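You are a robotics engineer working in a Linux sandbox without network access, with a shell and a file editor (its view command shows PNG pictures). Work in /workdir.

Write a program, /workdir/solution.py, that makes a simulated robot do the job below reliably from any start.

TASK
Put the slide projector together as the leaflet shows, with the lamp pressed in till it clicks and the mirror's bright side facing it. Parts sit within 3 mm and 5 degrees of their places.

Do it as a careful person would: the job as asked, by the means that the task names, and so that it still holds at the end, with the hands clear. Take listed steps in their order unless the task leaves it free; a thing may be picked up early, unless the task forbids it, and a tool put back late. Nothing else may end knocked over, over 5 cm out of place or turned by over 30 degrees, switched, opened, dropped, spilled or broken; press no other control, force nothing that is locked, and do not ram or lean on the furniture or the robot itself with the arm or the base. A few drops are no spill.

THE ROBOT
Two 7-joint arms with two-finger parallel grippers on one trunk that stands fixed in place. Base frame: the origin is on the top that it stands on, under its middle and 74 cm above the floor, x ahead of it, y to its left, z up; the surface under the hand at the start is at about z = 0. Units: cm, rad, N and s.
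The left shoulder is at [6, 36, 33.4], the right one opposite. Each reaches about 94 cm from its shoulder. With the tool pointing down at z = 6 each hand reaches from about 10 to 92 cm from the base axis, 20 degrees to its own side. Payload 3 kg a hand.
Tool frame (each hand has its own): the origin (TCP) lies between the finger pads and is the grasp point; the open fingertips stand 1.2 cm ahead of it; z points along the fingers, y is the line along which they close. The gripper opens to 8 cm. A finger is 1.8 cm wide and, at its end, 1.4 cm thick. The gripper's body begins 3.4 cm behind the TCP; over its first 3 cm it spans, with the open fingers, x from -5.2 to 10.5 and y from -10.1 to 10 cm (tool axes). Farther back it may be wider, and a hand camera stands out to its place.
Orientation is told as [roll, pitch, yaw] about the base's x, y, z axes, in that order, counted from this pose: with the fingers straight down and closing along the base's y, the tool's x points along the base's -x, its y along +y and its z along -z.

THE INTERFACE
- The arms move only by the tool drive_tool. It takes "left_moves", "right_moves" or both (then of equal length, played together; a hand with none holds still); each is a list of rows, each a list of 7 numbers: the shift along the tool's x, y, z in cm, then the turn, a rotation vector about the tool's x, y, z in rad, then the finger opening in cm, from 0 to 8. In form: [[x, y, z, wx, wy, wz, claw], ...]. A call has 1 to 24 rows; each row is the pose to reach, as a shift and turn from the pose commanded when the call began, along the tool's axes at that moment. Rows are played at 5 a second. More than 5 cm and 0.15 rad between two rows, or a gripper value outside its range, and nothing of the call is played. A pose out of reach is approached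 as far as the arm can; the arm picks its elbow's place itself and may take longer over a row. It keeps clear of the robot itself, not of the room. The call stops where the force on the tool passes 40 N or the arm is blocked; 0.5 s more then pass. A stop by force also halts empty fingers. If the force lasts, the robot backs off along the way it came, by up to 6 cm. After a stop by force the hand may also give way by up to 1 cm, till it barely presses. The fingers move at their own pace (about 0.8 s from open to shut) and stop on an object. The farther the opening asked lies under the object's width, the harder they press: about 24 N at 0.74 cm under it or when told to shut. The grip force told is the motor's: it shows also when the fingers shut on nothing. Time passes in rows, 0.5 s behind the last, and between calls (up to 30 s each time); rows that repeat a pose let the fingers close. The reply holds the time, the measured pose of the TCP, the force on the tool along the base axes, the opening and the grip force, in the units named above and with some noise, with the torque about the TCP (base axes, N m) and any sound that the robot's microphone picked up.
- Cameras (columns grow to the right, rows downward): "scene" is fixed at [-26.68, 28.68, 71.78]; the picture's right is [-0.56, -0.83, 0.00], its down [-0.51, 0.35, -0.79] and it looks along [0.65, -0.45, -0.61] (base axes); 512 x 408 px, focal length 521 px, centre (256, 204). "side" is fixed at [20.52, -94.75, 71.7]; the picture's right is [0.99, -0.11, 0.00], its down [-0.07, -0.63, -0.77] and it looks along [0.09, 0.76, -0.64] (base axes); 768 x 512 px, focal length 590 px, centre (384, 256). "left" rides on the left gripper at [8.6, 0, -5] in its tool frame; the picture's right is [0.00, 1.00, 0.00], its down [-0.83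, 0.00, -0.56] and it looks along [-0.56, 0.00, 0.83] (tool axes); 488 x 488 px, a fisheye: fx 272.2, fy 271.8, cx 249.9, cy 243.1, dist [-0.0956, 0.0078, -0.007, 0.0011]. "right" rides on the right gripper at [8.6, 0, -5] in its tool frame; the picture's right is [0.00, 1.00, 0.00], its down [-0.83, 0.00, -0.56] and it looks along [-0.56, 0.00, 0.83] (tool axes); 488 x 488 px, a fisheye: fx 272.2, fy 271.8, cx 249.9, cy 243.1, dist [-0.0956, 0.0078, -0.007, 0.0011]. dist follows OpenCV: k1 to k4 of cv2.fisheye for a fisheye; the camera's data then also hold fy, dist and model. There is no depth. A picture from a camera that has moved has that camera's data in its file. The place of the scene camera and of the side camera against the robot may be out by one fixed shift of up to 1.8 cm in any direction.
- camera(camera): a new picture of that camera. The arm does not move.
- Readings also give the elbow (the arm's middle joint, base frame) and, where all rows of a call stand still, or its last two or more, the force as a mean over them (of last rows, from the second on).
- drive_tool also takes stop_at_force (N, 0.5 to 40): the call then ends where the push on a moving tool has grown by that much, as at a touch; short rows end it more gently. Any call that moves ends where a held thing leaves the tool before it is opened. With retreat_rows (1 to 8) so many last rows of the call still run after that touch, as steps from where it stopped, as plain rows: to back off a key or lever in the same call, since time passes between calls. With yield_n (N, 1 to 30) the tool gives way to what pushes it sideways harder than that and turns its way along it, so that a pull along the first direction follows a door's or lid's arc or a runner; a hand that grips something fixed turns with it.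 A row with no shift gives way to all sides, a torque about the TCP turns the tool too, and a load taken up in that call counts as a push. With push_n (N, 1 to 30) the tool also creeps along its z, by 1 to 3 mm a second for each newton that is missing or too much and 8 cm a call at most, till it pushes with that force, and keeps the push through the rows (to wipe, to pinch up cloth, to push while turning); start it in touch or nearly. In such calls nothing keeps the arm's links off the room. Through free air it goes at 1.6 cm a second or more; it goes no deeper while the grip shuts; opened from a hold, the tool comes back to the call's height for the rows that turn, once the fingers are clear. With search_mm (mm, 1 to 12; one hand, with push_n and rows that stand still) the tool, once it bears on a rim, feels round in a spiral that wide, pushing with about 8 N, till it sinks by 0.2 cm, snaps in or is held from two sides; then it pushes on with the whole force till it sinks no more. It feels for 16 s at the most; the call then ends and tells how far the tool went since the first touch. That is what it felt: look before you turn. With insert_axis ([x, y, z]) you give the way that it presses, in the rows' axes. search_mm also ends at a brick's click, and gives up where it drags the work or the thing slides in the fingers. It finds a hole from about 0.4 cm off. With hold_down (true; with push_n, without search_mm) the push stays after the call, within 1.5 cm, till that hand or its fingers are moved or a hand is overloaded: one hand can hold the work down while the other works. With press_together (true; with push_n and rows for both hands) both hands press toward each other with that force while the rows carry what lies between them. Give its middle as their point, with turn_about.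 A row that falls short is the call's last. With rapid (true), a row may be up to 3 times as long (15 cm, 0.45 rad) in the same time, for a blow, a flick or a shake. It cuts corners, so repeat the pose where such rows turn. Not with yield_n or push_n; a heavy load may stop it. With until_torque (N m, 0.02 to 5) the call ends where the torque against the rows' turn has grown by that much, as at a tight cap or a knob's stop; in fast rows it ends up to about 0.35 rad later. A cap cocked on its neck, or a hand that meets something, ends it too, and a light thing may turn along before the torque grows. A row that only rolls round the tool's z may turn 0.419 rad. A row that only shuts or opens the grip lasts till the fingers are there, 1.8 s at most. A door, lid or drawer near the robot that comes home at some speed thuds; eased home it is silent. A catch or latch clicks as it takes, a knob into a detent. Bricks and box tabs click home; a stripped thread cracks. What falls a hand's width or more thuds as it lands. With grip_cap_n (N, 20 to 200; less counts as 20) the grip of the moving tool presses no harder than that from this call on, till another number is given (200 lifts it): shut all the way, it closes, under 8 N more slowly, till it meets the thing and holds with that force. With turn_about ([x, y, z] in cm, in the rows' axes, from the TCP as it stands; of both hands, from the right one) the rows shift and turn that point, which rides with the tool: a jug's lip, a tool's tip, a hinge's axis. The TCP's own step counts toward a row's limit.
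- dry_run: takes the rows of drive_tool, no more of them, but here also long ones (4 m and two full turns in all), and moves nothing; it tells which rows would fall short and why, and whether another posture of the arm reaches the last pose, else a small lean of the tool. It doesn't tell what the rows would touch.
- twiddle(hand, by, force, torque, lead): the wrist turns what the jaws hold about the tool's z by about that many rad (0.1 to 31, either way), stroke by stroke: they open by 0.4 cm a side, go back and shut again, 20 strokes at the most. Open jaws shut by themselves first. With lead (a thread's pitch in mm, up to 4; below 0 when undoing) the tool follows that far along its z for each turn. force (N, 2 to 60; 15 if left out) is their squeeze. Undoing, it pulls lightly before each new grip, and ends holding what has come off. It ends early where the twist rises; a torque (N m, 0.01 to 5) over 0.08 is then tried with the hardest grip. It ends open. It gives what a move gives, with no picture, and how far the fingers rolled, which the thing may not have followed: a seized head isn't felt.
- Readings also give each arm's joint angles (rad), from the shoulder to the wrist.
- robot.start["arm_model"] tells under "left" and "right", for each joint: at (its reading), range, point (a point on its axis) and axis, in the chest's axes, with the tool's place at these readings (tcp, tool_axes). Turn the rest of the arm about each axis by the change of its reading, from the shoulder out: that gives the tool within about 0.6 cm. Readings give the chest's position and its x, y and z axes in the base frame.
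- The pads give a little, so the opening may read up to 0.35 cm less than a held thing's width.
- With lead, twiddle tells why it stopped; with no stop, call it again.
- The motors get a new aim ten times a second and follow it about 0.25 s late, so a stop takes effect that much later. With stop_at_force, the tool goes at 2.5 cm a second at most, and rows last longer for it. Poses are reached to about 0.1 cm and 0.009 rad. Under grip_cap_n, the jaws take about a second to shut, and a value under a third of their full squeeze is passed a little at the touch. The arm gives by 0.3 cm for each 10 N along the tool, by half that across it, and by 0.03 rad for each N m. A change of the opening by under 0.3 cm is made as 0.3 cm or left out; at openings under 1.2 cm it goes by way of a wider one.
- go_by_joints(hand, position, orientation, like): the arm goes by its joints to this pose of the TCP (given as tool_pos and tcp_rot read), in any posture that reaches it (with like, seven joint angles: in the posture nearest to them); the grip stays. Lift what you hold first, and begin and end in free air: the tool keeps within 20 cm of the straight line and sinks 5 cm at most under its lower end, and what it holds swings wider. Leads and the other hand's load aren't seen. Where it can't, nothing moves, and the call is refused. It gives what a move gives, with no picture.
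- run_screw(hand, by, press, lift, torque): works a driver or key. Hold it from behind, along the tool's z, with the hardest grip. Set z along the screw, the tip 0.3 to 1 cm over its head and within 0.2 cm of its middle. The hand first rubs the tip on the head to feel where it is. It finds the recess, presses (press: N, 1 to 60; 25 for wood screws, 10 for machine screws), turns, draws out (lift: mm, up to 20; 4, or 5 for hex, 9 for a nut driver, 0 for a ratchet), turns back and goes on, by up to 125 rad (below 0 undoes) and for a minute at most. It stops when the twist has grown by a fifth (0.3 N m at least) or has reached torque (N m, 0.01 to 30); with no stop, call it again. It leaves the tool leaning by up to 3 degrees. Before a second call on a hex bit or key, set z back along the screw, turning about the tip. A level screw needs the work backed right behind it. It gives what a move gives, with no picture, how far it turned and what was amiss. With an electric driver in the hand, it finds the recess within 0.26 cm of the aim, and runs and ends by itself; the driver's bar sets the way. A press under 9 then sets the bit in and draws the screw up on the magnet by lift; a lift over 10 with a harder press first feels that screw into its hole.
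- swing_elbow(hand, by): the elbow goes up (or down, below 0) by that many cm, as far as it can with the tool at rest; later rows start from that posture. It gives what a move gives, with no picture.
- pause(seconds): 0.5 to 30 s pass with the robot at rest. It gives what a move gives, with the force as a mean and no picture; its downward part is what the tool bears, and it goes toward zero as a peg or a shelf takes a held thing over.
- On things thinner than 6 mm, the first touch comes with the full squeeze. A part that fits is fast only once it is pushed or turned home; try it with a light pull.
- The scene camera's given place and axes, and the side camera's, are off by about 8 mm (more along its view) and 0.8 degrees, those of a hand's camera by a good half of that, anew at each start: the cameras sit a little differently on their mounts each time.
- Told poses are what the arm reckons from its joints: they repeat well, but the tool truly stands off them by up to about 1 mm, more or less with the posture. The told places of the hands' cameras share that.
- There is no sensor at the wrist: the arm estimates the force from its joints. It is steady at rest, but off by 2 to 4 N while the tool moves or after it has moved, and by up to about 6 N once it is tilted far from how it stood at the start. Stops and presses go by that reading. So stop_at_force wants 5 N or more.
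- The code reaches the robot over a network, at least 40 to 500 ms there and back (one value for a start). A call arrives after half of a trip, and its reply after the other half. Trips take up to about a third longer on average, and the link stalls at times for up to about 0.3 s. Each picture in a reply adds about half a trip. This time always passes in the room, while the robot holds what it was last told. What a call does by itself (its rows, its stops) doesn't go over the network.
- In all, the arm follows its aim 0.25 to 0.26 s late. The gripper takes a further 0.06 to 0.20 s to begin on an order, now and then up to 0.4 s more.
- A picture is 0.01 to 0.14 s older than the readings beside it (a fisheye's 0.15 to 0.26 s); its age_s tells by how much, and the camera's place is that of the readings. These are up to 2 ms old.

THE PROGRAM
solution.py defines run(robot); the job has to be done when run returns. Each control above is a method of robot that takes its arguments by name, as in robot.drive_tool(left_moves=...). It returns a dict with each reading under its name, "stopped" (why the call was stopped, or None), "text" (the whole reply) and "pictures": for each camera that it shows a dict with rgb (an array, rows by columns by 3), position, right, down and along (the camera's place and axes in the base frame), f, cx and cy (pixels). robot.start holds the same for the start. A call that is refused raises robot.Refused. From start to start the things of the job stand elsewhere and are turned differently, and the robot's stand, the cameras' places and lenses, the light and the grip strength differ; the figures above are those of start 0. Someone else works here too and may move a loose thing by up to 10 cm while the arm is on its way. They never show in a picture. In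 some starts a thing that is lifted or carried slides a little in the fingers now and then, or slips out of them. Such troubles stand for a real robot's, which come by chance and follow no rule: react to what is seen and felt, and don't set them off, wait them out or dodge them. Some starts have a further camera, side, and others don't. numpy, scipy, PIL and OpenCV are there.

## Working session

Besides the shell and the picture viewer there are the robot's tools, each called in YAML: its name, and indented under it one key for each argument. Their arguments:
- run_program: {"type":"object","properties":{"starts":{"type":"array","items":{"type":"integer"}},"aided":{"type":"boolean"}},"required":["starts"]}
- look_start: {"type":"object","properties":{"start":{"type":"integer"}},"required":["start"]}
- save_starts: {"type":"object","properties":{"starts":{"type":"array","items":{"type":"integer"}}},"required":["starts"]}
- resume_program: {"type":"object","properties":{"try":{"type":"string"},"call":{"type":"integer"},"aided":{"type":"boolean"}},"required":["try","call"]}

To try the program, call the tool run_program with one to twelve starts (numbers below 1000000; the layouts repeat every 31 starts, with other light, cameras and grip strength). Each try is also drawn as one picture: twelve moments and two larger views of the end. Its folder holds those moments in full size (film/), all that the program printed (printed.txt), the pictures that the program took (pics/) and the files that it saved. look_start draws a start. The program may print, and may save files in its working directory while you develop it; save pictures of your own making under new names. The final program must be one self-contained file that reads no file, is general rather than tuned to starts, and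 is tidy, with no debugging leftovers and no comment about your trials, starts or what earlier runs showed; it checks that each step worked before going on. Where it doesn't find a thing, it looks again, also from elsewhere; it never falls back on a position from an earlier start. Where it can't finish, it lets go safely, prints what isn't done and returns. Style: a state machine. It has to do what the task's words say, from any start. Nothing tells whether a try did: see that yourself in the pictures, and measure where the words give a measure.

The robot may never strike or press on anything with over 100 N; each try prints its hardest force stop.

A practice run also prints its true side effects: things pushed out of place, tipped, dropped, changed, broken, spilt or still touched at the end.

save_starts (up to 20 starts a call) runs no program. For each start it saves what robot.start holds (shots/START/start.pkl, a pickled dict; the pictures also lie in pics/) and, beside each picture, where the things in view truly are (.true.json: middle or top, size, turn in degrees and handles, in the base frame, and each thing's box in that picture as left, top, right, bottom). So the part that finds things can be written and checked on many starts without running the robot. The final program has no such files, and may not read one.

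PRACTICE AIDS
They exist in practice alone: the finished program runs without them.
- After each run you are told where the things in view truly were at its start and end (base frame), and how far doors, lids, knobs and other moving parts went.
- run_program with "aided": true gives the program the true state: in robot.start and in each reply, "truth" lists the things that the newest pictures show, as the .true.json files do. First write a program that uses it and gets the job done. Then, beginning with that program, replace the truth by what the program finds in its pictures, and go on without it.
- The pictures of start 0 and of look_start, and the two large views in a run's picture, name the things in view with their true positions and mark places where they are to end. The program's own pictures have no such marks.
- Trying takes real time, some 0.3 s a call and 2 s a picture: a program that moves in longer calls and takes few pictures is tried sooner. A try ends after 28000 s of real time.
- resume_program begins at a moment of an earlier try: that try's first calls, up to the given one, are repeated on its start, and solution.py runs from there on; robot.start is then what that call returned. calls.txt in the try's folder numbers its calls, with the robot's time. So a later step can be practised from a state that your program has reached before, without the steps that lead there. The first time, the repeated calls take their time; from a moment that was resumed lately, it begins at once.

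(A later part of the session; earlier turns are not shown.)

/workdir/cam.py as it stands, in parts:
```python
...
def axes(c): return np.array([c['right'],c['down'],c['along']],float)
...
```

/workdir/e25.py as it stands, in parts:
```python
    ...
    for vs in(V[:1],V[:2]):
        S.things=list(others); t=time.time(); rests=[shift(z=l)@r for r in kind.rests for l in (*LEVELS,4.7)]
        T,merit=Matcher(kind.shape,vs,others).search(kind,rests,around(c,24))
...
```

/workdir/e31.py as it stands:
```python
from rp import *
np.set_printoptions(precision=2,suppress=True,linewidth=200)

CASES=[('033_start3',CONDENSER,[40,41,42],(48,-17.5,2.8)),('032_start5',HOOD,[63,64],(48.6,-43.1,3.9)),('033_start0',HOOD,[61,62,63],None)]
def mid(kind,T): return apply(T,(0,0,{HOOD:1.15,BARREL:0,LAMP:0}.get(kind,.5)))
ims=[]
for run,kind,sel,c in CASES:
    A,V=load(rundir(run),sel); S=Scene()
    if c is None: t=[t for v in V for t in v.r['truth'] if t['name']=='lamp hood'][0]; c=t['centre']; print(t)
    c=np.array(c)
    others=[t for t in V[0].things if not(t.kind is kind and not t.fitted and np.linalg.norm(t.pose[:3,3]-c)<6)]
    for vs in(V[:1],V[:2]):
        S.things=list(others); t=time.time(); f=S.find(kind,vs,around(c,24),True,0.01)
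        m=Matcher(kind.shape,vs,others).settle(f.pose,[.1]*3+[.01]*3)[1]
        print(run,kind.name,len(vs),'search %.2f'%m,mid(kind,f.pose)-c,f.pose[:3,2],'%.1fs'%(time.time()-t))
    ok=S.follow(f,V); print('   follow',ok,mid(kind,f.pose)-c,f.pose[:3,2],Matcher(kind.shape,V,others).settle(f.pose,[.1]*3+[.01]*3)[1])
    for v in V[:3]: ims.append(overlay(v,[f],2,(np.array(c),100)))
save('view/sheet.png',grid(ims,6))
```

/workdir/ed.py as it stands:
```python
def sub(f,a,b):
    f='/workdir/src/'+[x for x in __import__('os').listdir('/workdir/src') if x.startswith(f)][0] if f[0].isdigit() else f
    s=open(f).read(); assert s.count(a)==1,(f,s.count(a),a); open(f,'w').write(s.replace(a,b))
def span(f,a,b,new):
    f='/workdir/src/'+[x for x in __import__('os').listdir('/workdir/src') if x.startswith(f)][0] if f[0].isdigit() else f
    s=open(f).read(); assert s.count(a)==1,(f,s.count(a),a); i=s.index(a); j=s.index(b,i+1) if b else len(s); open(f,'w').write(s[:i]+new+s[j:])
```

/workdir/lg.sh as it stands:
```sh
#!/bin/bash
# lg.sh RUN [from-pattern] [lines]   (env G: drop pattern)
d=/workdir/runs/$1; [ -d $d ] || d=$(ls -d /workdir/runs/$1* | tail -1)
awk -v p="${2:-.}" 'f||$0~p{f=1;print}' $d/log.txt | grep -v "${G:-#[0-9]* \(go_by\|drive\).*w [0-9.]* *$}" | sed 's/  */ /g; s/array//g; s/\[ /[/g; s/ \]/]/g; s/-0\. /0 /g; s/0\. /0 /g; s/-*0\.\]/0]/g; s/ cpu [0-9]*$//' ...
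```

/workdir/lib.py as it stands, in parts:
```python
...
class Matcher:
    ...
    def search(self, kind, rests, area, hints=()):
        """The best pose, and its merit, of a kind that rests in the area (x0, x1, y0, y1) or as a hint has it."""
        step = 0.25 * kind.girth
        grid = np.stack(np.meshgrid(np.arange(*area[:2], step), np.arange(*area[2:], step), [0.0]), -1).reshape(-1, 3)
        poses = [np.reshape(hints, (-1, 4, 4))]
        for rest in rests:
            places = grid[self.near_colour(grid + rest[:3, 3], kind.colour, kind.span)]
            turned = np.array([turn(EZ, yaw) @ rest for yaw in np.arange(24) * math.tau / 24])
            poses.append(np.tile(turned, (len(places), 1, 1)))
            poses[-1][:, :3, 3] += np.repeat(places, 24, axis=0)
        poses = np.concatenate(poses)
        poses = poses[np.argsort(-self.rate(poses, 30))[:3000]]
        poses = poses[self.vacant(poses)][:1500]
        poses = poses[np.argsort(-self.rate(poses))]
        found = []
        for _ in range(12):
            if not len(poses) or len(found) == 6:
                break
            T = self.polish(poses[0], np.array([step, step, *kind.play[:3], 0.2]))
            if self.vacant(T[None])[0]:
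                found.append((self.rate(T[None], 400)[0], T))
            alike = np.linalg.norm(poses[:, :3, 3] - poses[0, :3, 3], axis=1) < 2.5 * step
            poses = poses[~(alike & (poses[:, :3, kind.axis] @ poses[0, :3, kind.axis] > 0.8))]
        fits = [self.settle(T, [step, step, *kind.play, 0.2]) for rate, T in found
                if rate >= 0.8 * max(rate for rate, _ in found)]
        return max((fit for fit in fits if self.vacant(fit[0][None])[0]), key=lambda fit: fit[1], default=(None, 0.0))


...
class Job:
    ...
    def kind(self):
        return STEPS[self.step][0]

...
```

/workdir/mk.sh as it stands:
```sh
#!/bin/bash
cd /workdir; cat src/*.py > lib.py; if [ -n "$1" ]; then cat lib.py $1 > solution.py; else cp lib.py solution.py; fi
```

View /workdir/view/sheet.png

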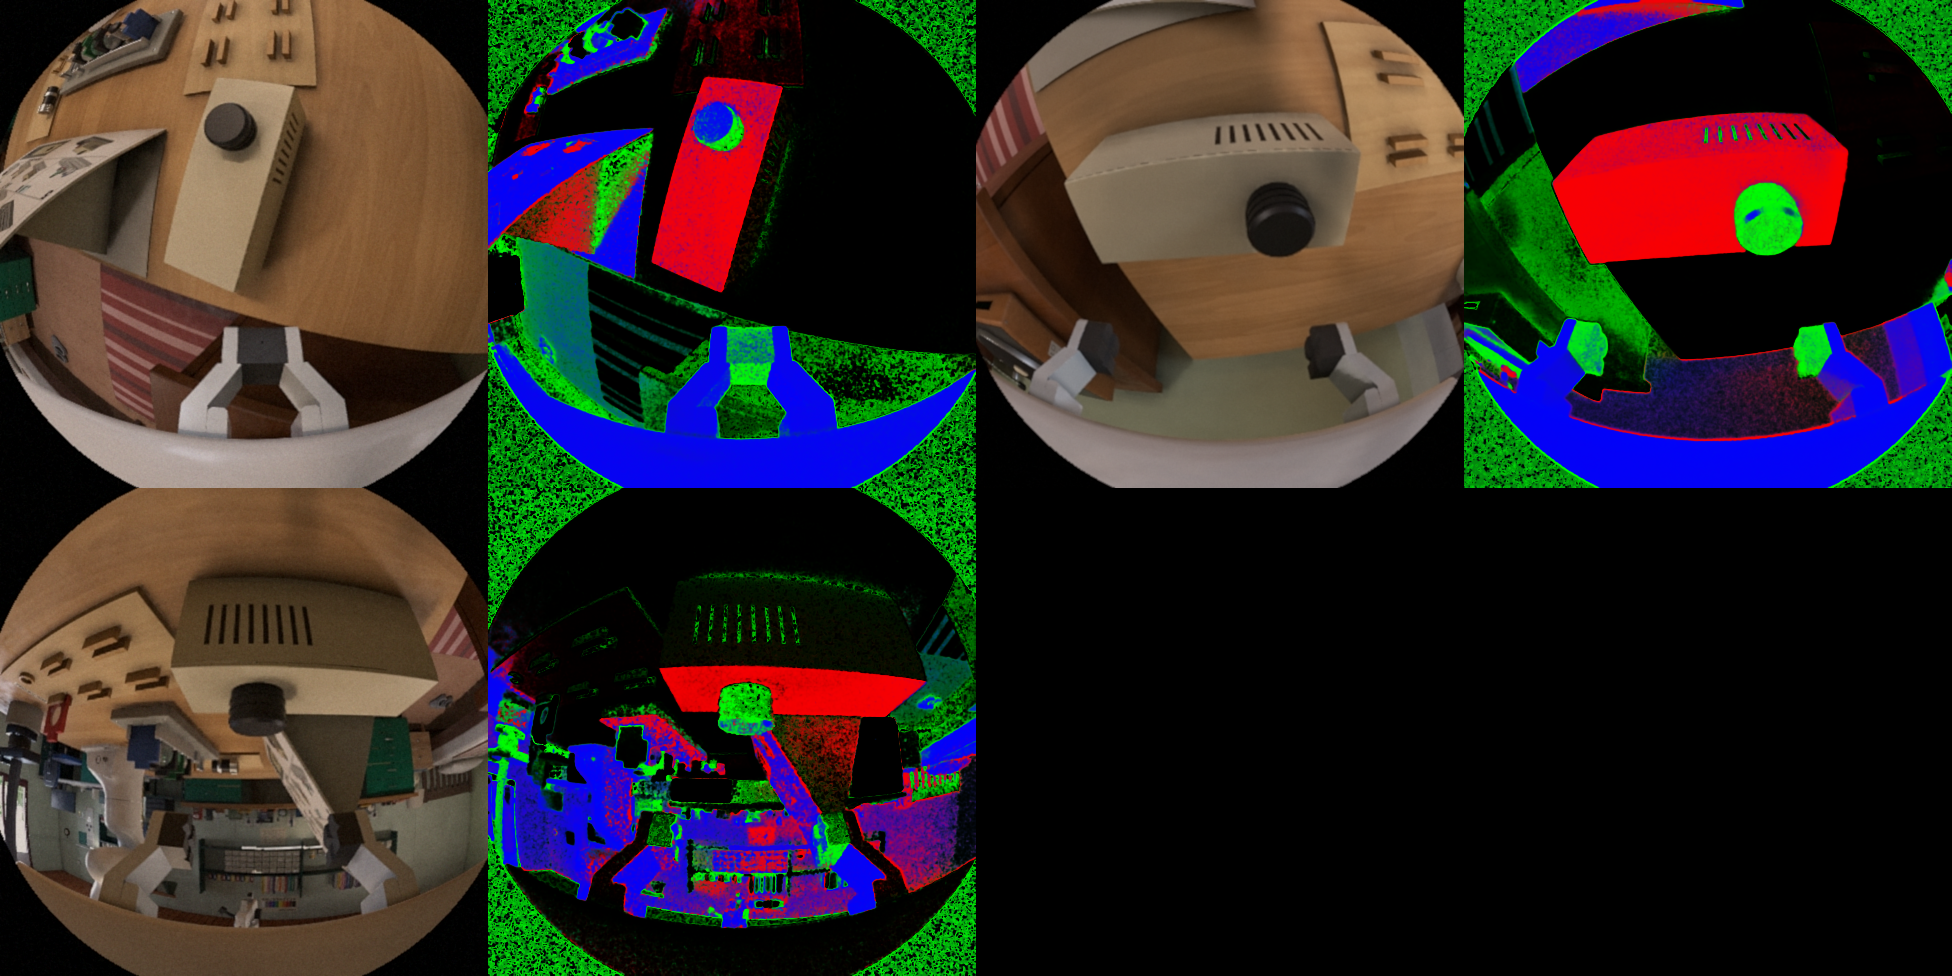

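```bash
cd /workdir && cat > /tmp/e.py <<'EOF'
import sys; sys.path.insert(0,'/workdir')
from ed import *
sub('20','''            poses = poses[~(alike & (poses[:, :3, kind.axis] @ poses[0, :3, kind.axis] > 0.8))]
''','''            alike &= np.minimum(*(axes @ axes[0] for axes in (poses[:, :3, kind.axis], poses[:, 2, :3]))) > 0.8
            poses = poses[~alike]
''')
EOF
python /tmp/e.py; ./mk.sh tail.py; OMP_NUM_THREADS=1 python e31.py;  OMP_NUM_THREADS=1 python e25.py | cut -c1-110
```

```text
033_start3 condenser 1 search 0.54 [ 0.12  0.04 -0.1 ] [ 1.   -0.01 -0.01] 3.4s
033_start3 condenser 2 search 0.53 [ 0.02 -0.02 -0.04] [ 1.   -0.01 -0.02] 6.5s
   follow True [ 0.04 -0.01 -0.01] [ 1.   -0.02 -0.  ] 0.5371527262207617
032_start5 hood 1 search 0.61 [0.1  0.22 0.63] [ 0.97  0.16 -0.17] 2.0s
032_start5 hood 2 search 0.62 [0.07 0.15 0.33] [ 0.98  0.15 -0.16] 3.8s
   follow True [-0.01  0.05  0.07] [ 0.97  0.15 -0.18] 0.656669481025192
{'name': 'lamp hood', 'centre': [51.9, 11.7, 5.1], 'size': [17.1, 7.0, 10.1], 'yaw': -7.0, 'tilt': 0, 'foot_top_z': [0.0, 10.1]}
033_start0 hood 1 search 0.35 [-0.01  1.76 -0.37] [ 0.12  0.97 -0.2 ] 4.0s
033_start0 hood 2 search 0.57 [ 0.01  0.01 -0.05] [ 0.   -0.01  1.  ] 7.7s
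   follow True [-0.01  0.01 -0.05] [ 0. -0.  1.] 0.5161101069209642
032_start1 lens barrel 1 search 0.29 [23.38 -2.94  3.47] 1.2s
032_start1 lens barrel 2 search 0.26 [7.36 6.68 1.44] 1.6s
    wide [0.27 0.28 0.26 0.31 0.3  0.26] [ 7.05  7.77 -0.48] tilt 82 1.3s
032_start8 lens barrel 1 search 0.22 [ -4.44 -12.     1.31] 1.2s
032_start8 lens barrel 2 search 0.24 [ 21.85 -18.02   3.79] 1.7s
    wide [0.25 0.25 0.25 0.25 0.25 0.22] [ 22.17 -18.13   3.66] tilt 80 1.0s
032_start2 condenser 1 search 0.46 [1.26 0.25 0.88] 3.0s
032_start2 condenser 2 search 0.42 [ 0.22 -0.14  0.41] 5.2s
    wide [0.52 0.51 0.54 0.48 0.52 0.43] [ 0.02  0.06 -0.11] tilt 62 0.7s
032_start3 heat filter 1 search 0.76 [ 0.04 -0.48 -1.06] 0.8s
032_start3 heat filter 2 search 0.73 [ 0.15 -0.5  -1.58] 1.4s
    wide [0.56 0.76 0.57 0.56 0.76 0.56] [ 0.04 -0.01  0.04] tilt 56 1.0s
032_start0 condenser 1 search 0.52 [-0.07 -1.2  -0.6 ] 2.9s
032_start0 condenser 2 search 0.53 [ 0.03  0.01 -0.58] 5.5s
    wide [0.55 0.55 0.54 0.54 0.55 0.55] [ 0.02 -0.05 -0.33] tilt 97 1.0s
032_start4 slide carrier 1 search 0.60 [ 0.11  0.03 -0.81] 1.1s
032_start4 slide carrier 2 search 0.55 [ 0.07 -0.04 -0.64] 1.7s
    wide [0.76 0.75 0.75 0.75 0.75 0.76] [-0.03 -0.01 -0.2 ] tilt 74 0.7s
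032_start5 condenser 1 search 0.69 [ 0.19 -0.02  0.42] 2.3s
032_start5 condenser 2 search 0.57 [ 0.16 -0.01  0.34] 5.4s
    wide [0.68 0.69 0.68 0.67 0.68 0.67] [ 0.07 -0.04 -0.1 ] tilt 103 0.8s
032_start5 hood 1 search 0.61 [0.05 0.21 0.64] 1.9s
032_start5 hood 2 search 0.58 [0.03 0.15 0.34] 3.7s
    wide [0.53 0.53 0.52 0.53 0.53 0.53] [0.19 0.25 0.67] tilt 97 0.8s
031_start71 lens barrel 1 search 0.44 [-1.24  1.02 -2.56] 1.0s
031_start71 lens barrel 2 search 0.43 [-0.17  0.22 -0.19] 1.6s
    wide [0.47 0.47 0.47 0.47 0.47 0.47] [-0.08  0.02 -0.06] tilt 72 1.4s
```

```bash
cd /workdir && sed -i 's/for r in kind.rests for l/for r in (*kind.rests,*kind.falls) for l/' e25.py && OMP_NUM_THREADS=1 python e25.py | cut -c1-110 | head -6; cp -r src src_old7
```

```text
032_start1 lens barrel 1 search 0.32 [ 0.71 -0.25  1.97] 1.7s
032_start1 lens barrel 2 search 0.36 [ 0.18 -0.06  1.05] 2.4s
    wide [0.41 0.4  0.4  0.4  0.4  0.39] [0.01 0.08 0.18] tilt 179 1.2s
032_start8 lens barrel 1 search 0.68 [-0.22 -0.    0.15] 2.3s
032_start8 lens barrel 2 search 0.54 [-0.08  0.01  0.06] 3.8s
    wide [0.5  0.5  0.5  0.5  0.5  0.48] [-0.02 -0.03 -0.14] tilt 0 1.2s
```

run_program:
  starts: [71,76,101,102,103,104,105,106,107,108,109,110]
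  aided: true

```text
start 71: the program ran to its end; ended at 885 s after 396 calls; force stops 0; side effects: none; picture: runs/034_start71/film.png
truly, at the start (base frame, cm): lamp mirror middle [32.7, 6.5, 4.3], turned -90.0 degrees; condenser lens middle [32.7, -1.5, 4.3], turned -90.0 degrees; heat filter middle [23.7, 6.5, 4.3], turned -90.0 degrees; condenser lens middle [23.7, -1.5, 4.3], turned -90.0 degrees; slide carrier middle [14.7, -1.5, 4.3], turned -90.0 degrees; lens barrel middle [9.3, -21.5, 2.2], turned 104.0 degrees; lamp hood middle [29.7, -61.9, 5.8], turned 54.0 degrees; projector lamp middle [35.0, -9.1, 1.3], turned 20.0 degrees; projector leaflet middle [51.3, -23.1, 13.3], turned -90.0 degrees; projector bed middle [23.7, -25.0, 2.9], turned -90.0 degrees; projector hood board middle [21.9, -54.6, 1.7], turned -84.0 degrees
truly, at the end (base frame, cm): lamp mirror middle [23.7, -12.8, 5.9], turned -90.0 degrees; condenser lens middle [23.7, -27.2, 5.9], turned 90.0 degrees; heat filter middle [23.7, -23.7, 5.9], turned 90.0 degrees; condenser lens middle [23.7, -20.2, 5.9], turned -90.0 degrees; slide carrier middle [23.7, -31.2, 5.9], turned 90.0 degrees; lens barrel middle [23.7, -36.9, 5.4], turned -90.0 degrees; lamp hood middle [23.7, -20.1, 7.5], turned -90.0 degrees; projector lamp middle [23.7, -16.4, 5.8], turned 20.0 degrees
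truly, parts that move: record player platter turns from 0 (shut) to 360 (open) degrees: -0 at the start, -0 to -0 on the way, -0 at the end
lamp: fitted
mirror: fitted
condenser: fitted
condenser: fitted
heat filter: fitted
hood: fitted
slide carrier: fitted
lens barrel: fitted
The projector is assembled.

start 76: the program ran to its end; ended at 615 s after 336 calls; force stops 0; side effects: none; picture: runs/034_start76/film.png
truly, at the start (base frame, cm): lamp mirror middle [40.7, 11.2, 4.3], turned -96.0 degrees; condenser lens middle [39.9, 3.3, 4.3], turned -96.0 degrees; heat filter middle [31.7, 12.1, 4.3], turned -96.0 degrees; condenser lens middle [30.9, 4.2, 4.3], turned -96.0 degrees; slide carrier middle [22.0, 5.1, 4.3], turned -96.0 degrees; lens barrel middle [19.1, -28.3, 2.1], turned 96.0 degrees; lamp hood middle [27.0, -47.5, 5.9], turned 71.0 degrees; projector lamp middle [46.3, -12.9, 1.3], turned -160.0 degrees; projector leaflet middle [60.8, -21.8, 13.3], turned -88.0 degrees; projector hood board middle [33.3, -49.7, 1.7], turned -92.0 degrees; projector bed middle [33.7, -20.0, 2.9], turned -90.0 degrees; projector glass board middle [31.3, 8.2, 1.1], turned -96.0 degrees
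truly, at the end (base frame, cm): lamp mirror middle [33.7, -7.8, 5.9], turned -90.0 degrees; condenser lens middle [33.7, -15.2, 5.9], turned -90.0 degrees; heat filter middle [33.7, -18.7, 5.9], turned -90.0 degrees; condenser lens middle [33.6, -22.2, 5.9], turned -90.0 degrees; slide carrier middle [33.7, -26.2, 5.9], turned -90.0 degrees; lens barrel middle [33.7, -31.9, 5.4], turned -90.0 degrees; lamp hood middle [33.7, -15.1, 7.5], turned -90.0 degrees; projector lamp middle [33.7, -11.4, 5.8], turned -16.0 degrees
truly, parts that move: record player platter turns from 0 (shut) to 360 (open) degrees: -0 at the start, -0 to -0 on the way, -0 at the end
lamp: fitted
mirror: fitted
condenser: fitted
condenser: fitted
heat filter: fitted
hood: fitted
slide carrier: fitted
lens barrel: fitted
The projector is assembled.

start 101: the program ran to its end; ended at 646 s after 324 calls; force stops 0; side effects: none; picture: runs/034_start101/film.png
truly, at the start (base frame, cm): lamp mirror middle [42.0, 16.8, 4.3], turned -88.0 degrees; condenser lens middle [42.2, 8.8, 4.3], turned -88.0 degrees; heat filter middle [33.0, 16.5, 4.3], turned -88.0 degrees; condenser lens middle [33.3, 8.5, 4.3], turned -88.0 degrees; slide carrier middle [24.3, 8.3, 4.3], turned -88.0 degrees; lens barrel middle [16.1, -20.7, 2.1], turned -172.0 degrees; lamp hood middle [39.6, -49.6, 5.9], turned -54.0 degrees; projector lamp middle [42.7, 26.4, 1.3], turned 171.0 degrees; projector leaflet middle [61.0, -15.7, 13.3], turned -90.0 degrees; projector glass board middle [33.1, 12.5, 1.1], turned -88.0 degrees; projector bed middle [33.7, -15.0, 2.9], turned -90.0 degrees; record player platter middle [98.5, 36.0, 12.7], turned to -0.0 degrees (shut 0.0, open 360.0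); projector hood board middle [33.5, -47.0, 1.7], turned -88.0 degrees
truly, at the end (base frame, cm): lamp mirror middle [33.7, -2.8, 5.9], turned -90.0 degrees; condenser lens middle [33.7, -10.2, 5.9], turned -90.0 degrees; heat filter middle [33.7, -13.7, 5.9], turned -90.0 degrees; condenser lens middle [33.7, -17.2, 5.9], turned -90.0 degrees; slide carrier middle [33.7, -21.2, 5.9], turned -90.0 degrees; lens barrel middle [33.7, -26.9, 5.4], turned -90.0 degrees; lamp hood middle [33.7, -10.1, 7.5], turned -90.0 degrees; projector lamp middle [33.7, -6.4, 5.8], turned -31.0 degrees
truly, parts that move: record player platter turns from 0 (shut) to 360 (open) degrees: -0 at the start, -0 to -0 on the way, -0 at the end
lamp: fitted
mirror: fitted
condenser: fitted
condenser: fitted
heat filter: fitted
hood: fitted
slide carrier: fitted
lens barrel: fitted
The projector is assembled.

start 102: the program ran to its end; ended at 893 s after 400 calls; force stops 0; side effects: none; picture: runs/034_start102/film.png
truly, at the start (base frame, cm): lamp mirror middle [32.7, 6.5, 4.3], turned -90.0 degrees; condenser lens middle [32.7, -1.5, 4.3], turned -90.0 degrees; heat filter middle [23.7, 6.5, 4.3], turned -90.0 degrees; condenser lens middle [23.7, -1.5, 4.3], turned -90.0 degrees; slide carrier middle [14.7, -1.5, 4.3], turned -90.0 degrees; lens barrel middle [9.3, -21.5, 2.2], turned 104.0 degrees; lamp hood middle [29.7, -61.9, 5.8], turned 54.0 degrees; projector lamp middle [35.0, -9.1, 1.3], turned 20.0 degrees; projector leaflet middle [51.3, -23.1, 13.3], turned -90.0 degrees; projector glass board middle [23.7, 2.5, 1.1], turned -90.0 degrees; projector bed middle [23.7, -25.0, 2.9], turned -90.0 degrees; projector hood board middle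 [21.9, -54.6, 1.7], turned -84.0 degrees
truly, at the end (base frame, cm): lamp mirror middle [23.7, -12.8, 5.9], turned -90.0 degrees; condenser lens middle [23.7, -20.2, 5.9], turned -90.0 degrees; heat filter middle [23.7, -23.7, 5.9], turned 90.0 degrees; condenser lens middle [23.7, -27.2, 5.9], turned 90.0 degrees; slide carrier middle [23.7, -31.2, 5.9], turned 90.0 degrees; lens barrel middle [23.7, -36.9, 5.4], turned -90.0 degrees; lamp hood middle [23.7, -20.1, 7.5], turned -90.0 degrees; projector lamp middle [23.7, -16.4, 5.8], turned 6.0 degrees
truly, parts that move: record player platter turns from 0 (shut) to 360 (open) degrees: -0 at the start, -0 to -0 on the way, -0 at the end
lamp: fitted
mirror: fitted
condenser: fitted
condenser: fitted
heat filter: fitted
hood: fitted
slide carrier: fitted
lens barrel: fitted
The projector is assembled.

start 103: the program ran to its end; ended at 546 s after 308 calls; force stops 0; side effects: none; picture: runs/034_start103/film.png
truly, at the start (base frame, cm): lamp mirror middle [42.7, 6.5, 4.3], turned -90.0 degrees; condenser lens middle [42.7, -1.5, 4.3], turned -90.0 degrees; heat filter middle [33.7, 6.5, 4.3], turned -90.0 degrees; condenser lens middle [33.7, -1.5, 4.3], turned -90.0 degrees; slide carrier middle [24.7, -1.5, 4.3], turned -90.0 degrees; lens barrel middle [45.2, -35.9, 2.1], turned 96.0 degrees; lamp hood middle [36.7, -63.2, 5.8], turned 50.0 degrees; projector lamp middle [17.5, -13.3, 1.3], turned 59.0 degrees; projector glass board middle [33.7, 2.5, 1.1], turned -90.0 degrees; projector leaflet middle [60.2, -25.0, 13.3], turned -90.0 degrees; projector hood board middle [33.1, -56.8, 1.7], turned -85.0 degrees; projector bed middle [33.7, -25.0, 2.9], turned -90.0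 degrees
truly, at the end (base frame, cm): lamp mirror middle [33.7, -12.8, 5.9], turned -90.0 degrees; condenser lens middle [33.7, -20.2, 5.9], turned -90.0 degrees; heat filter middle [33.7, -23.7, 5.9], turned -90.0 degrees; condenser lens middle [33.7, -27.2, 5.9], turned -90.0 degrees; slide carrier middle [33.7, -31.2, 5.9], turned -90.0 degrees; lens barrel middle [33.7, -36.9, 5.4], turned -90.0 degrees; lamp hood middle [33.8, -20.1, 7.5], turned -90.0 degrees; projector lamp middle [33.7, -16.4, 5.8], turned -42.0 degrees
truly, parts that move: record player platter turns from 0 (shut) to 360 (open) degrees: -0 at the start, -0 to -0 on the way, -0 at the end
lamp: fitted
mirror: it lies otherwise than planned for
mirror: fitted
condenser: fitted
condenser: fitted
heat filter: fitted
hood: fitted
slide carrier: fitted
lens barrel: fitted
The projector is assembled.

start 104: the program ran to its end; ended at 486 s after 277 calls; force stops 0; side effects: none; picture: runs/034_start104/film.png
truly, at the start (base frame, cm): lamp mirror middle [42.7, 6.5, 4.3], turned -90.0 degrees; condenser lens middle [42.7, -1.5, 4.3], turned -90.0 degrees; heat filter middle [33.7, 6.5, 4.3], turned -90.0 degrees; condenser lens middle [33.7, -1.5, 4.3], turned -90.0 degrees; slide carrier middle [24.7, -1.5, 4.3], turned -90.0 degrees; lens barrel middle [17.6, -61.4, 2.9], turned -6.0 degrees; lamp hood middle [42.2, -63.7, 5.8], turned -102.0 degrees; projector lamp middle [36.1, 17.2, 1.3], turned 64.0 degrees; projector leaflet middle [60.7, -23.4, 13.3], turned -88.0 degrees; projector bed middle [33.7, -25.0, 2.9], turned -90.0 degrees; projector glass board middle [33.7, 2.5, 1.1], turned -90.0 degrees; projector hood board middle [31.0, -57.1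, 1.7], turned -87.0 degrees
truly, at the end (base frame, cm): lamp mirror middle [33.6, -12.8, 5.9], turned -90.0 degrees; condenser lens middle [33.7, -20.2, 5.9], turned -90.0 degrees; heat filter middle [33.7, -23.7, 5.9], turned -90.0 degrees; condenser lens middle [33.7, -27.2, 5.9], turned -90.0 degrees; slide carrier middle [33.6, -31.2, 5.9], turned -90.0 degrees; lens barrel middle [33.7, -36.9, 5.4], turned -90.0 degrees; lamp hood middle [33.7, -20.1, 7.5], turned -90.0 degrees; projector lamp middle [33.7, -16.4, 5.8], turned 69.0 degrees
truly, parts that move: record player platter turns from 0 (shut) to 360 (open) degrees: -0 at the start, -0 to -0 on the way, -0 at the end
lamp: fitted
mirror: it lies otherwise than planned for
mirror: fitted
condenser: fitted
condenser: fitted
heat filter: fitted
hood: fitted
slide carrier: fitted
lens barrel: fitted
The projector is assembled.

start 105: the program ran to its end; ended at 566 s after 329 calls; force stops 0; side effects: none; picture: runs/034_start105/film.png
truly, at the start (base frame, cm): lamp mirror middle [42.7, 16.5, 4.3], turned -90.0 degrees; condenser lens middle [42.7, 8.5, 4.3], turned -90.0 degrees; heat filter middle [33.7, 16.5, 4.3], turned -90.0 degrees; condenser lens middle [33.7, 8.5, 4.3], turned -90.0 degrees; slide carrier middle [24.7, 8.5, 4.3], turned -90.0 degrees; lens barrel middle [23.2, -38.9, 2.9], turned 170.0 degrees; lamp hood middle [45.5, -47.8, 5.8], turned 177.0 degrees; projector lamp middle [43.4, 22.5, 1.7], turned 53.0 degrees; projector leaflet middle [60.8, -15.0, 13.3], turned -90.0 degrees; projector bed middle [33.7, -15.0, 2.9], turned -90.0 degrees; projector hood board middle [32.4, -46.6, 1.7], turned -80.0 degrees; projector glass board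 middle [33.7, 12.5, 1.1], turned -90.0 degrees
truly, at the end (base frame, cm): lamp mirror middle [33.7, -2.8, 5.9], turned -90.0 degrees; condenser lens middle [33.7, -10.2, 5.9], turned -90.0 degrees; heat filter middle [33.7, -13.7, 5.9], turned -90.0 degrees; condenser lens middle [33.7, -17.2, 5.9], turned -90.0 degrees; slide carrier middle [33.7, -21.2, 5.9], turned -90.0 degrees; lens barrel middle [33.7, -26.9, 5.4], turned -90.0 degrees; lamp hood middle [33.7, -10.0, 7.5], turned -90.0 degrees; projector lamp middle [33.7, -6.4, 5.8], turned -52.0 degrees
truly, parts that move: record player platter turns from 0 (shut) to 360 (open) degrees: -0 at the start, -0 to -0 on the way, -0 at the end
lamp: fitted
mirror: fitted
condenser: fitted
condenser: fitted
heat filter: fitted
hood: fitted
slide carrier: fitted
lens barrel: fitted
The projector is assembled.

start 106: the program ran to its end; ended at 602 s after 348 calls; force stops 0; side effects: none; picture: runs/034_start106/film.png
truly, at the start (base frame, cm): lamp mirror middle [41.9, 12.5, 4.3], turned -88.0 degrees; condenser lens middle [42.2, 4.5, 4.3], turned -88.0 degrees; heat filter middle [32.9, 12.2, 4.3], turned -88.0 degrees; condenser lens middle [33.2, 4.2, 4.3], turned -88.0 degrees; slide carrier middle [24.2, 4.0, 4.3], turned -88.0 degrees; lens barrel middle [27.1, -46.7, 2.9], turned -31.0 degrees; lamp hood middle [44.6, -50.2, 5.8], turned 171.0 degrees; projector lamp middle [44.7, 8.6, 2.1], turned -26.0 degrees; projector leaflet middle [60.1, -20.5, 13.3], turned -89.0 degrees; projector bed middle [33.7, -20.0, 2.9], turned -90.0 degrees; projector hood board middle [31.6, -52.4, 1.7], turned -90.0 degrees; projector glass board middle [33.0, 8.2, 1.1],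 turned -88.0 degrees
truly, at the end (base frame, cm): lamp mirror middle [33.7, -7.8, 5.9], turned -90.0 degrees; condenser lens middle [33.7, -15.2, 5.9], turned -90.0 degrees; heat filter middle [33.7, -18.7, 5.9], turned -90.0 degrees; condenser lens middle [33.7, -22.2, 5.9], turned -90.0 degrees; slide carrier middle [33.7, -26.2, 5.9], turned -90.0 degrees; lens barrel middle [33.8, -31.9, 5.4], turned -90.0 degrees; lamp hood middle [33.7, -15.0, 7.5], turned -90.0 degrees; projector lamp middle [33.7, -11.4, 5.8], turned -13.0 degrees
lamp: fitted
mirror: it lies otherwise than planned for
mirror: fitted
condenser: fitted
condenser: fitted
heat filter: fitted
hood: fitted
slide carrier: fitted
lens barrel: fitted
The projector is assembled.

start 107: the program ran to its end; ended at 753 s after 386 calls; force stops 0; side effects: none; picture: runs/034_start107/film.png
truly, at the start (base frame, cm): lamp mirror middle [40.7, 11.2, 4.3], turned -96.0 degrees; condenser lens middle [39.9, 3.3, 4.3], turned -96.0 degrees; heat filter middle [31.7, 12.1, 4.3], turned -96.0 degrees; condenser lens middle [30.9, 4.2, 4.3], turned -96.0 degrees; slide carrier middle [22.0, 5.1, 4.3], turned -96.0 degrees; lens barrel middle [19.1, -28.3, 2.1], turned 96.0 degrees; lamp hood middle [27.1, -47.5, 5.9], turned 71.0 degrees; projector lamp middle [46.3, -12.9, 1.3], turned -160.0 degrees; projector leaflet middle [60.8, -21.8, 13.3], turned -88.0 degrees; projector bed middle [33.7, -20.0, 2.9], turned -90.0 degrees; projector hood board middle [33.3, -49.7, 1.7], turned -92.0 degrees; projector glass board middle [31.3, 8.2, 1.1], turned -96.0 degrees
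truly, at the end (base frame, cm): lamp mirror middle [33.7, -7.8, 5.9], turned -90.0 degrees; condenser lens middle [33.7, -15.2, 5.9], turned -90.0 degrees; heat filter middle [33.7, -18.7, 5.9], turned -90.0 degrees; condenser lens middle [33.7, -22.2, 5.9], turned -90.0 degrees; slide carrier middle [33.7, -26.2, 5.9], turned -90.0 degrees; lens barrel middle [33.8, -31.9, 5.4], turned -90.0 degrees; lamp hood middle [33.7, -15.1, 7.5], turned -90.0 degrees; projector lamp middle [33.7, -11.4, 5.8], turned -9.0 degrees
truly, parts that move: record player platter turns from 0 (shut) to 360 (open) degrees: -0 at the start, -0 to -0 on the way, -0 at the end
lamp: fitted
mirror: it lies otherwise than planned for
mirror: fitted
condenser: fitted
condenser: fitted
heat filter: fitted
hood: fitted
slide carrier: fitted
lens barrel: it has shifted in the fingers
lens barrel: fitted
The projector is assembled.

start 108: the program ran to its end; ended at 1036 s after 454 calls; force stops 0; side effects: none; picture: runs/034_start108/film.png
truly, at the start (base frame, cm): lamp mirror middle [32.7, 6.5, 4.3], turned -90.0 degrees; condenser lens middle [32.7, -1.5, 4.3], turned -90.0 degrees; heat filter middle [23.7, 6.5, 4.3], turned -90.0 degrees; condenser lens middle [23.7, -1.5, 4.3], turned -90.0 degrees; slide carrier middle [14.7, -1.5, 4.3], turned -90.0 degrees; lens barrel middle [34.9, -28.7, 2.1], turned -166.0 degrees; lamp hood middle [30.5, -60.8, 5.8], turned -69.0 degrees; projector lamp middle [33.2, -9.5, 1.3], turned -67.0 degrees; projector leaflet middle [51.2, -23.7, 13.3], turned -89.0 degrees; projector hood board middle [23.4, -54.7, 1.7], turned -87.0 degrees; projector glass board middle [23.7, 2.5, 1.1], turned -90.0 degrees
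truly, at the end (base frame, cm): lamp mirror middle [23.7, -12.8, 5.9], turned -90.0 degrees; condenser lens middle [23.7, -20.2, 5.9], turned -90.0 degrees; heat filter middle [23.8, -23.7, 5.9], turned 90.0 degrees; condenser lens middle [23.7, -27.2, 5.9], turned 90.0 degrees; slide carrier middle [23.7, -31.2, 5.9], turned 90.0 degrees; lens barrel middle [23.6, -36.9, 5.4], turned -90.0 degrees; lamp hood middle [23.7, -20.2, 7.5], turned -90.0 degrees; projector lamp middle [23.7, -16.4, 5.8], turned 41.0 degrees
truly, parts that move: record player platter turns from 0 (shut) to 360 (open) degrees: -0 at the start, -0 to -0 on the way, -0 at the end
lamp: fitted
mirror: fitted
condenser: fitted
condenser: fitted
heat filter: fitted
hood: fitted
slide carrier: fitted
lens barrel: the jaws missed it
lens barrel: fitted
The projector is assembled.

start 109: the program ran to its end; ended at 1473 s after 692 calls; force stops 0; side effects: none; picture: runs/034_start109/film.png
truly, at the start (base frame, cm): lamp mirror middle [42.7, 16.5, 4.3], turned -90.0 degrees; condenser lens middle [42.7, 8.5, 4.3], turned -90.0 degrees; heat filter middle [33.7, 16.5, 4.3], turned -90.0 degrees; condenser lens middle [33.7, 8.5, 4.3], turned -90.0 degrees; slide carrier middle [24.7, 8.5, 4.3], turned -90.0 degrees; lens barrel middle [21.4, -21.9, 2.1], turned -84.0 degrees; lamp hood middle [45.4, -51.2, 5.8], turned -50.0 degrees; projector lamp middle [19.3, 1.2, 1.3], turned -66.0 degrees; projector leaflet middle [60.2, -15.0, 13.3], turned -90.0 degrees; projector glass board middle [33.7, 12.5, 1.1], turned -90.0 degrees; projector bed middle [33.7, -15.0, 2.9], turned -90.0 degrees; projector hood board middle [33.4, -45.5, 1.7], turned -87.0 degrees
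truly, at the end (base frame, cm): lamp mirror middle [33.7, -2.8, 5.9], turned -90.0 degrees; condenser lens middle [33.6, -10.2, 5.9], turned -90.0 degrees; heat filter middle [33.7, -13.7, 5.9], turned -90.0 degrees; condenser lens middle [33.7, -17.2, 5.9], turned -90.0 degrees; slide carrier middle [33.7, -21.2, 5.9], turned -90.0 degrees; lens barrel middle [33.7, -26.9, 5.4], turned -90.0 degrees; lamp hood middle [33.6, -10.0, 7.5], turned -90.0 degrees; projector lamp middle [33.7, -6.4, 5.8], turned -41.0 degrees
truly, parts that move: record player platter turns from 0 (shut) to 360 (open) degrees: -0 at the start, -0 to -0 on the way, -0 at the end
survey: the bed does not fit the pictures
survey: the bed does not fit the pictures
survey: the bed does not fit the pictures
survey: the bed does not fit the pictures
lamp: fitted
mirror: the lift was stopped
mirror: fitted
condenser: it does not sit in its place
condenser: fitted
condenser: fitted
heat filter: it does not sit in its place
heat filter: fitted
hood: the lift was stopped
hood: fitted
slide carrier: fitted
lens barrel: it has slipped out of the fingers
lens barrel: it does not go in
lens barrel: it has shifted in the fingers
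lens barrel: it does not go in
lens barrel: it has shifted in the fingers
lens barrel: fitted
The projector is assembled.

start 110: the program ran to its end; ended at 528 s after 302 calls; force stops 0; side effects: none; picture: runs/034_start110/film.png
truly, at the start (base frame, cm): lamp mirror middle [42.7, 16.5, 4.3], turned -90.0 degrees; condenser lens middle [42.7, 8.5, 4.3], turned -90.0 degrees; heat filter middle [33.7, 16.5, 4.3], turned -90.0 degrees; condenser lens middle [33.7, 8.5, 4.3], turned -90.0 degrees; slide carrier middle [24.7, 8.5, 4.3], turned -90.0 degrees; lens barrel middle [45.1, -28.9, 2.1], turned -162.0 degrees; lamp hood middle [18.0, -19.1, 5.1], turned 96.0 degrees; projector lamp middle [38.1, 25.3, 1.3], turned 5.0 degrees; projector leaflet middle [61.1, -17.9, 13.3], turned -92.0 degrees; projector bed middle [33.7, -15.0, 2.9], turned -90.0 degrees; projector glass board middle [33.7, 12.5, 1.1], turned -90.0 degrees; projector hood board middle [31.7, -47.3, 1.7], turned -85.0 degrees
truly, at the end (base frame, cm): lamp mirror middle [33.7, -2.8, 5.9], turned -90.0 degrees; condenser lens middle [33.7, -10.2, 5.9], turned -90.0 degrees; heat filter middle [33.7, -13.7, 5.9], turned -90.0 degrees; condenser lens middle [33.6, -17.2, 5.9], turned -90.0 degrees; slide carrier middle [33.7, -21.2, 5.9], turned -90.0 degrees; lens barrel middle [33.7, -26.9, 5.4], turned -90.0 degrees; lamp hood middle [33.7, -10.1, 7.5], turned -90.0 degrees; projector lamp middle [33.7, -6.4, 5.8], turned -27.0 degrees
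truly, parts that move: record player platter turns from 0 (shut) to 360 (open) degrees: -0 at the start, -0 to -0 on the way, -0 at the end
lamp: fitted
mirror: fitted
condenser: fitted
condenser: fitted
heat filter: fitted
hood: fitted
slide carrier: fitted
lens barrel: fitted
The projector is assembled.
```

```bash
cd /workdir && ./lg.sh 034_start109 . 200 | grep -v "^ view" | sed -n 1,48p | cut -c1-200; grep -n "TROUBLE\|sits" runs/034_start109/log.txt | sed 's/  */ /g' | cut -c1-190 | tail -34
```

```text
survey lamp
 search leaflet 0.55 (([49.73, -14.55, 0.03]), ([1., 0., 0])) 2s
 search bed 0.42 (([32.62, -14.25, 0]), ([0., -1., 0])) 3s
calibrate lamp
TROUBLE the bed does not fit the pictures
recover lamp
survey lamp
 search leaflet 0.51 (([50.28, -14.99, 0.02]), ([1. , 0.01, 0])) 2s
 search bed 0.46 (([32.96, -14.5 , 0.01]), ([-0., -1., 0])) 3s
calibrate lamp
TROUBLE the bed does not fit the pictures
recover lamp
survey lamp
 search leaflet 0.53 (([50.5 , -14.5 , 0.01]), ([1. , -0.01, 0])) 1s
 search bed 0.47 (([32.9 , -14.85, 0.01]), ([-0.01, -1. , 0])) 3s
calibrate lamp
TROUBLE the bed does not fit the pictures
recover lamp
survey lamp
 search leaflet 0.50 (([50.14, -14.2 , 0.02]), ([1. , -0.02, 0])) 2s
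 search bed 0.45 (([33.01, -14.51, -0.02]), ([-0.01, -1. , 0])) 3s
calibrate lamp
TROUBLE the bed does not fit the pictures
recover lamp
survey lamp
 search leaflet 0.50 (([50.43, -15.19, 0.03]), ([1. , 0.01, 0])) 1s
 search bed 0.43 (([33.14, -14.5 , 0.03]), ([-0., -1., 0])) 3s
calibrate lamp
 bed [33.53 -14.99 0.03] -1.5710 [([0.55, 0.38, 0.04, -0.01, 0 , 0]), ([-0.31, 0.52, -0.98, 0 , 0 , 0])]
take_stock lamp
 search hood 0.64 (([45.35, -51.27, 4.84]), ([0.64, -0.77, 0])) 2s
 search mirror 0.46 (([42.53, 16.71, 3.77]), ([0.01, -1. , 0])) 1s
 search heat filter 0.57 (([33.65, 16.67, 3.77]), ([-0.02, 1. , -0.01])) 1s
 search slide carrier 0.62 (([24.65, 8.71, 3.84]), ([-0.02, 1. , 0.01])) 1s
 search condenser 0.43 (([42.89, 9.14, 3.11]), ([-0.01, -1. , -0.03])) 2s
 search condenser 0.38 (([33.69, 8.81, 3.54]), ([-0.05, 1. , 0.03])) 2s
 search glass board 0.54 (([33.53, 12.73, 0.03]), ([1., 0., 0])) 1s
 search hood board 0.65 (([33.32, -45.56, 0.01]), ([1. , 0.05, 0])) 2s
 search lens barrel 0.54 (([21.31, -21.83, 2.06]), ([0.12, -0.99, 0.01])) 2s
 search lamp 0.53 (([19.22, 1.37, 1.55]), ([-0.91, -0.42, 0.01])) 1s
choose lamp
 move lamp left relay w 2.5 [-0.4 0 1.2] [0.93 0 -0.37] take [18.13 0.87 1.96] [0.33 0.15 -0.93] 4.3 put [16. -8.19 1.7] [0 0.37 -0.93] 3.5
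approach lamp
 follow slide carrier True 0.67 0.65 [24.94 8.72 3.8] tilt 0.00 moved 0.30 0.02
 follow condenser True 0.49 0.47 [33.94 8.72 3.8] tilt 0.00 moved 0.38 0.05
 follow lamp True 0.67 0.65 [19.49 1.4 1.3] tilt 0.00 moved 0.37 0.03
grasp lamp
check_grip lamp
42:TROUBLE the bed does not fit the pictures
84:TROUBLE the bed does not fit the pictures
128:TROUBLE the bed does not fit the pictures
170:TROUBLE the bed does not fit the pictures
338: sits lamp True 0.22 0.44 [-0.14 -0. 0.04 0.02 -0. 0. ] 
360:TROUBLE the lift was stopped
433: sits mirror True 0.68 0.68 [ 0.07 0.07 -0.02 -0. 0.01 -0. ] 
487: sits condenser False 0.34 0.56 [-0.11 0.03 -0.01 -0.01 -0. -0. ] [-0.35 0.06 -0.3 -0. 0.02 -0. ]
495: sits condenser False 0.43 0.52 [-0.04 -0. -0.02 -0. -0. 0. ] [ 0.06 -0.02 -0.5 0. 0.04 0. ]
503: sits condenser False 0.39 0.49 [-0.04 -0. -0.02 -0. -0. 0. ] [ 0.22 -0. -0.5 0.01 0.01 -0.03]
504:TROUBLE it does not sit in its place
540: sits condenser True 0.52 0.54 [-0.03 -0.04 -0.02 0. -0. 0. ] 
584: sits condenser True 0.52 0.52 [-0.05 0.03 -0.03 -0. -0.01 -0. ] 
638: sits heat filter False 0.31 0.66 [-0.06 0.05 0.03 -0. -0.01 0. ] [ 0.41 0.06 -0.01 0. 0.01 0. ]
644: sits heat filter False 0.43 0.59 [ 0. 0.1 -0.01 -0.01 -0. -0. ] [ 0.24 0.19 -0.37 -0. -0.04 -0.01]
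649: sits heat filter False 0.48 0.59 [ 0.14 0.13 -0.02 -0.01 0.01 -0. ] [ 0.21 0.23 -0.36 0.01 -0.02 -0. ]
650:TROUBLE it does not sit in its place
686: sits heat filter True 0.65 0.65 [-0.14 0.15 -0.04 -0. -0.01 0. ] 
707:TROUBLE the lift was stopped
767: sits hood True 0.56 0.57 [ 0.11 0.06 -0.03 -0.01 -0. -0.01] 
819: sits slide carrier True 0.62 0.68 [-0.06 0.07 -0.01 -0.01 -0. 0. ] 
852:TROUBLE it has slipped out of the fingers
921:TROUBLE it does not go in
941:TROUBLE it has shifted in the fingers
1008:TROUBLE it does not go in
1028:TROUBLE it has shifted in the fingers
1056: sits lens barrel True 0.39 0.43 [ 0.04 0.06 -0.15 -0. -0. 0. ] 
1065: sits hood True 0.65 0.65 [ 0.13 0.1 -0.02 -0.01 0. -0. ] 
1066: sits slide carrier False 0.55 0.63 [ 0.17 0.08 0.01 -0.01 0.01 -0. ] [ 0.29 0.16 -0.16 0.01 -0.01 -0. ]
1072: sits slide carrier True 0.70 0.70 [ 0.03 0. -0.02 0. 0. 0. ] 
1073: sits lens barrel True 0.43 0.45 [-0. 0.03 0.01 -0. 0. 0. ] 
```

```bash
cd /workdir && OMP_NUM_THREADS=1 python rp.py 034_start109 "[0,1,2,3,4,5,6,7,8,9,44,47]" 1
```

```text
(no output)
```

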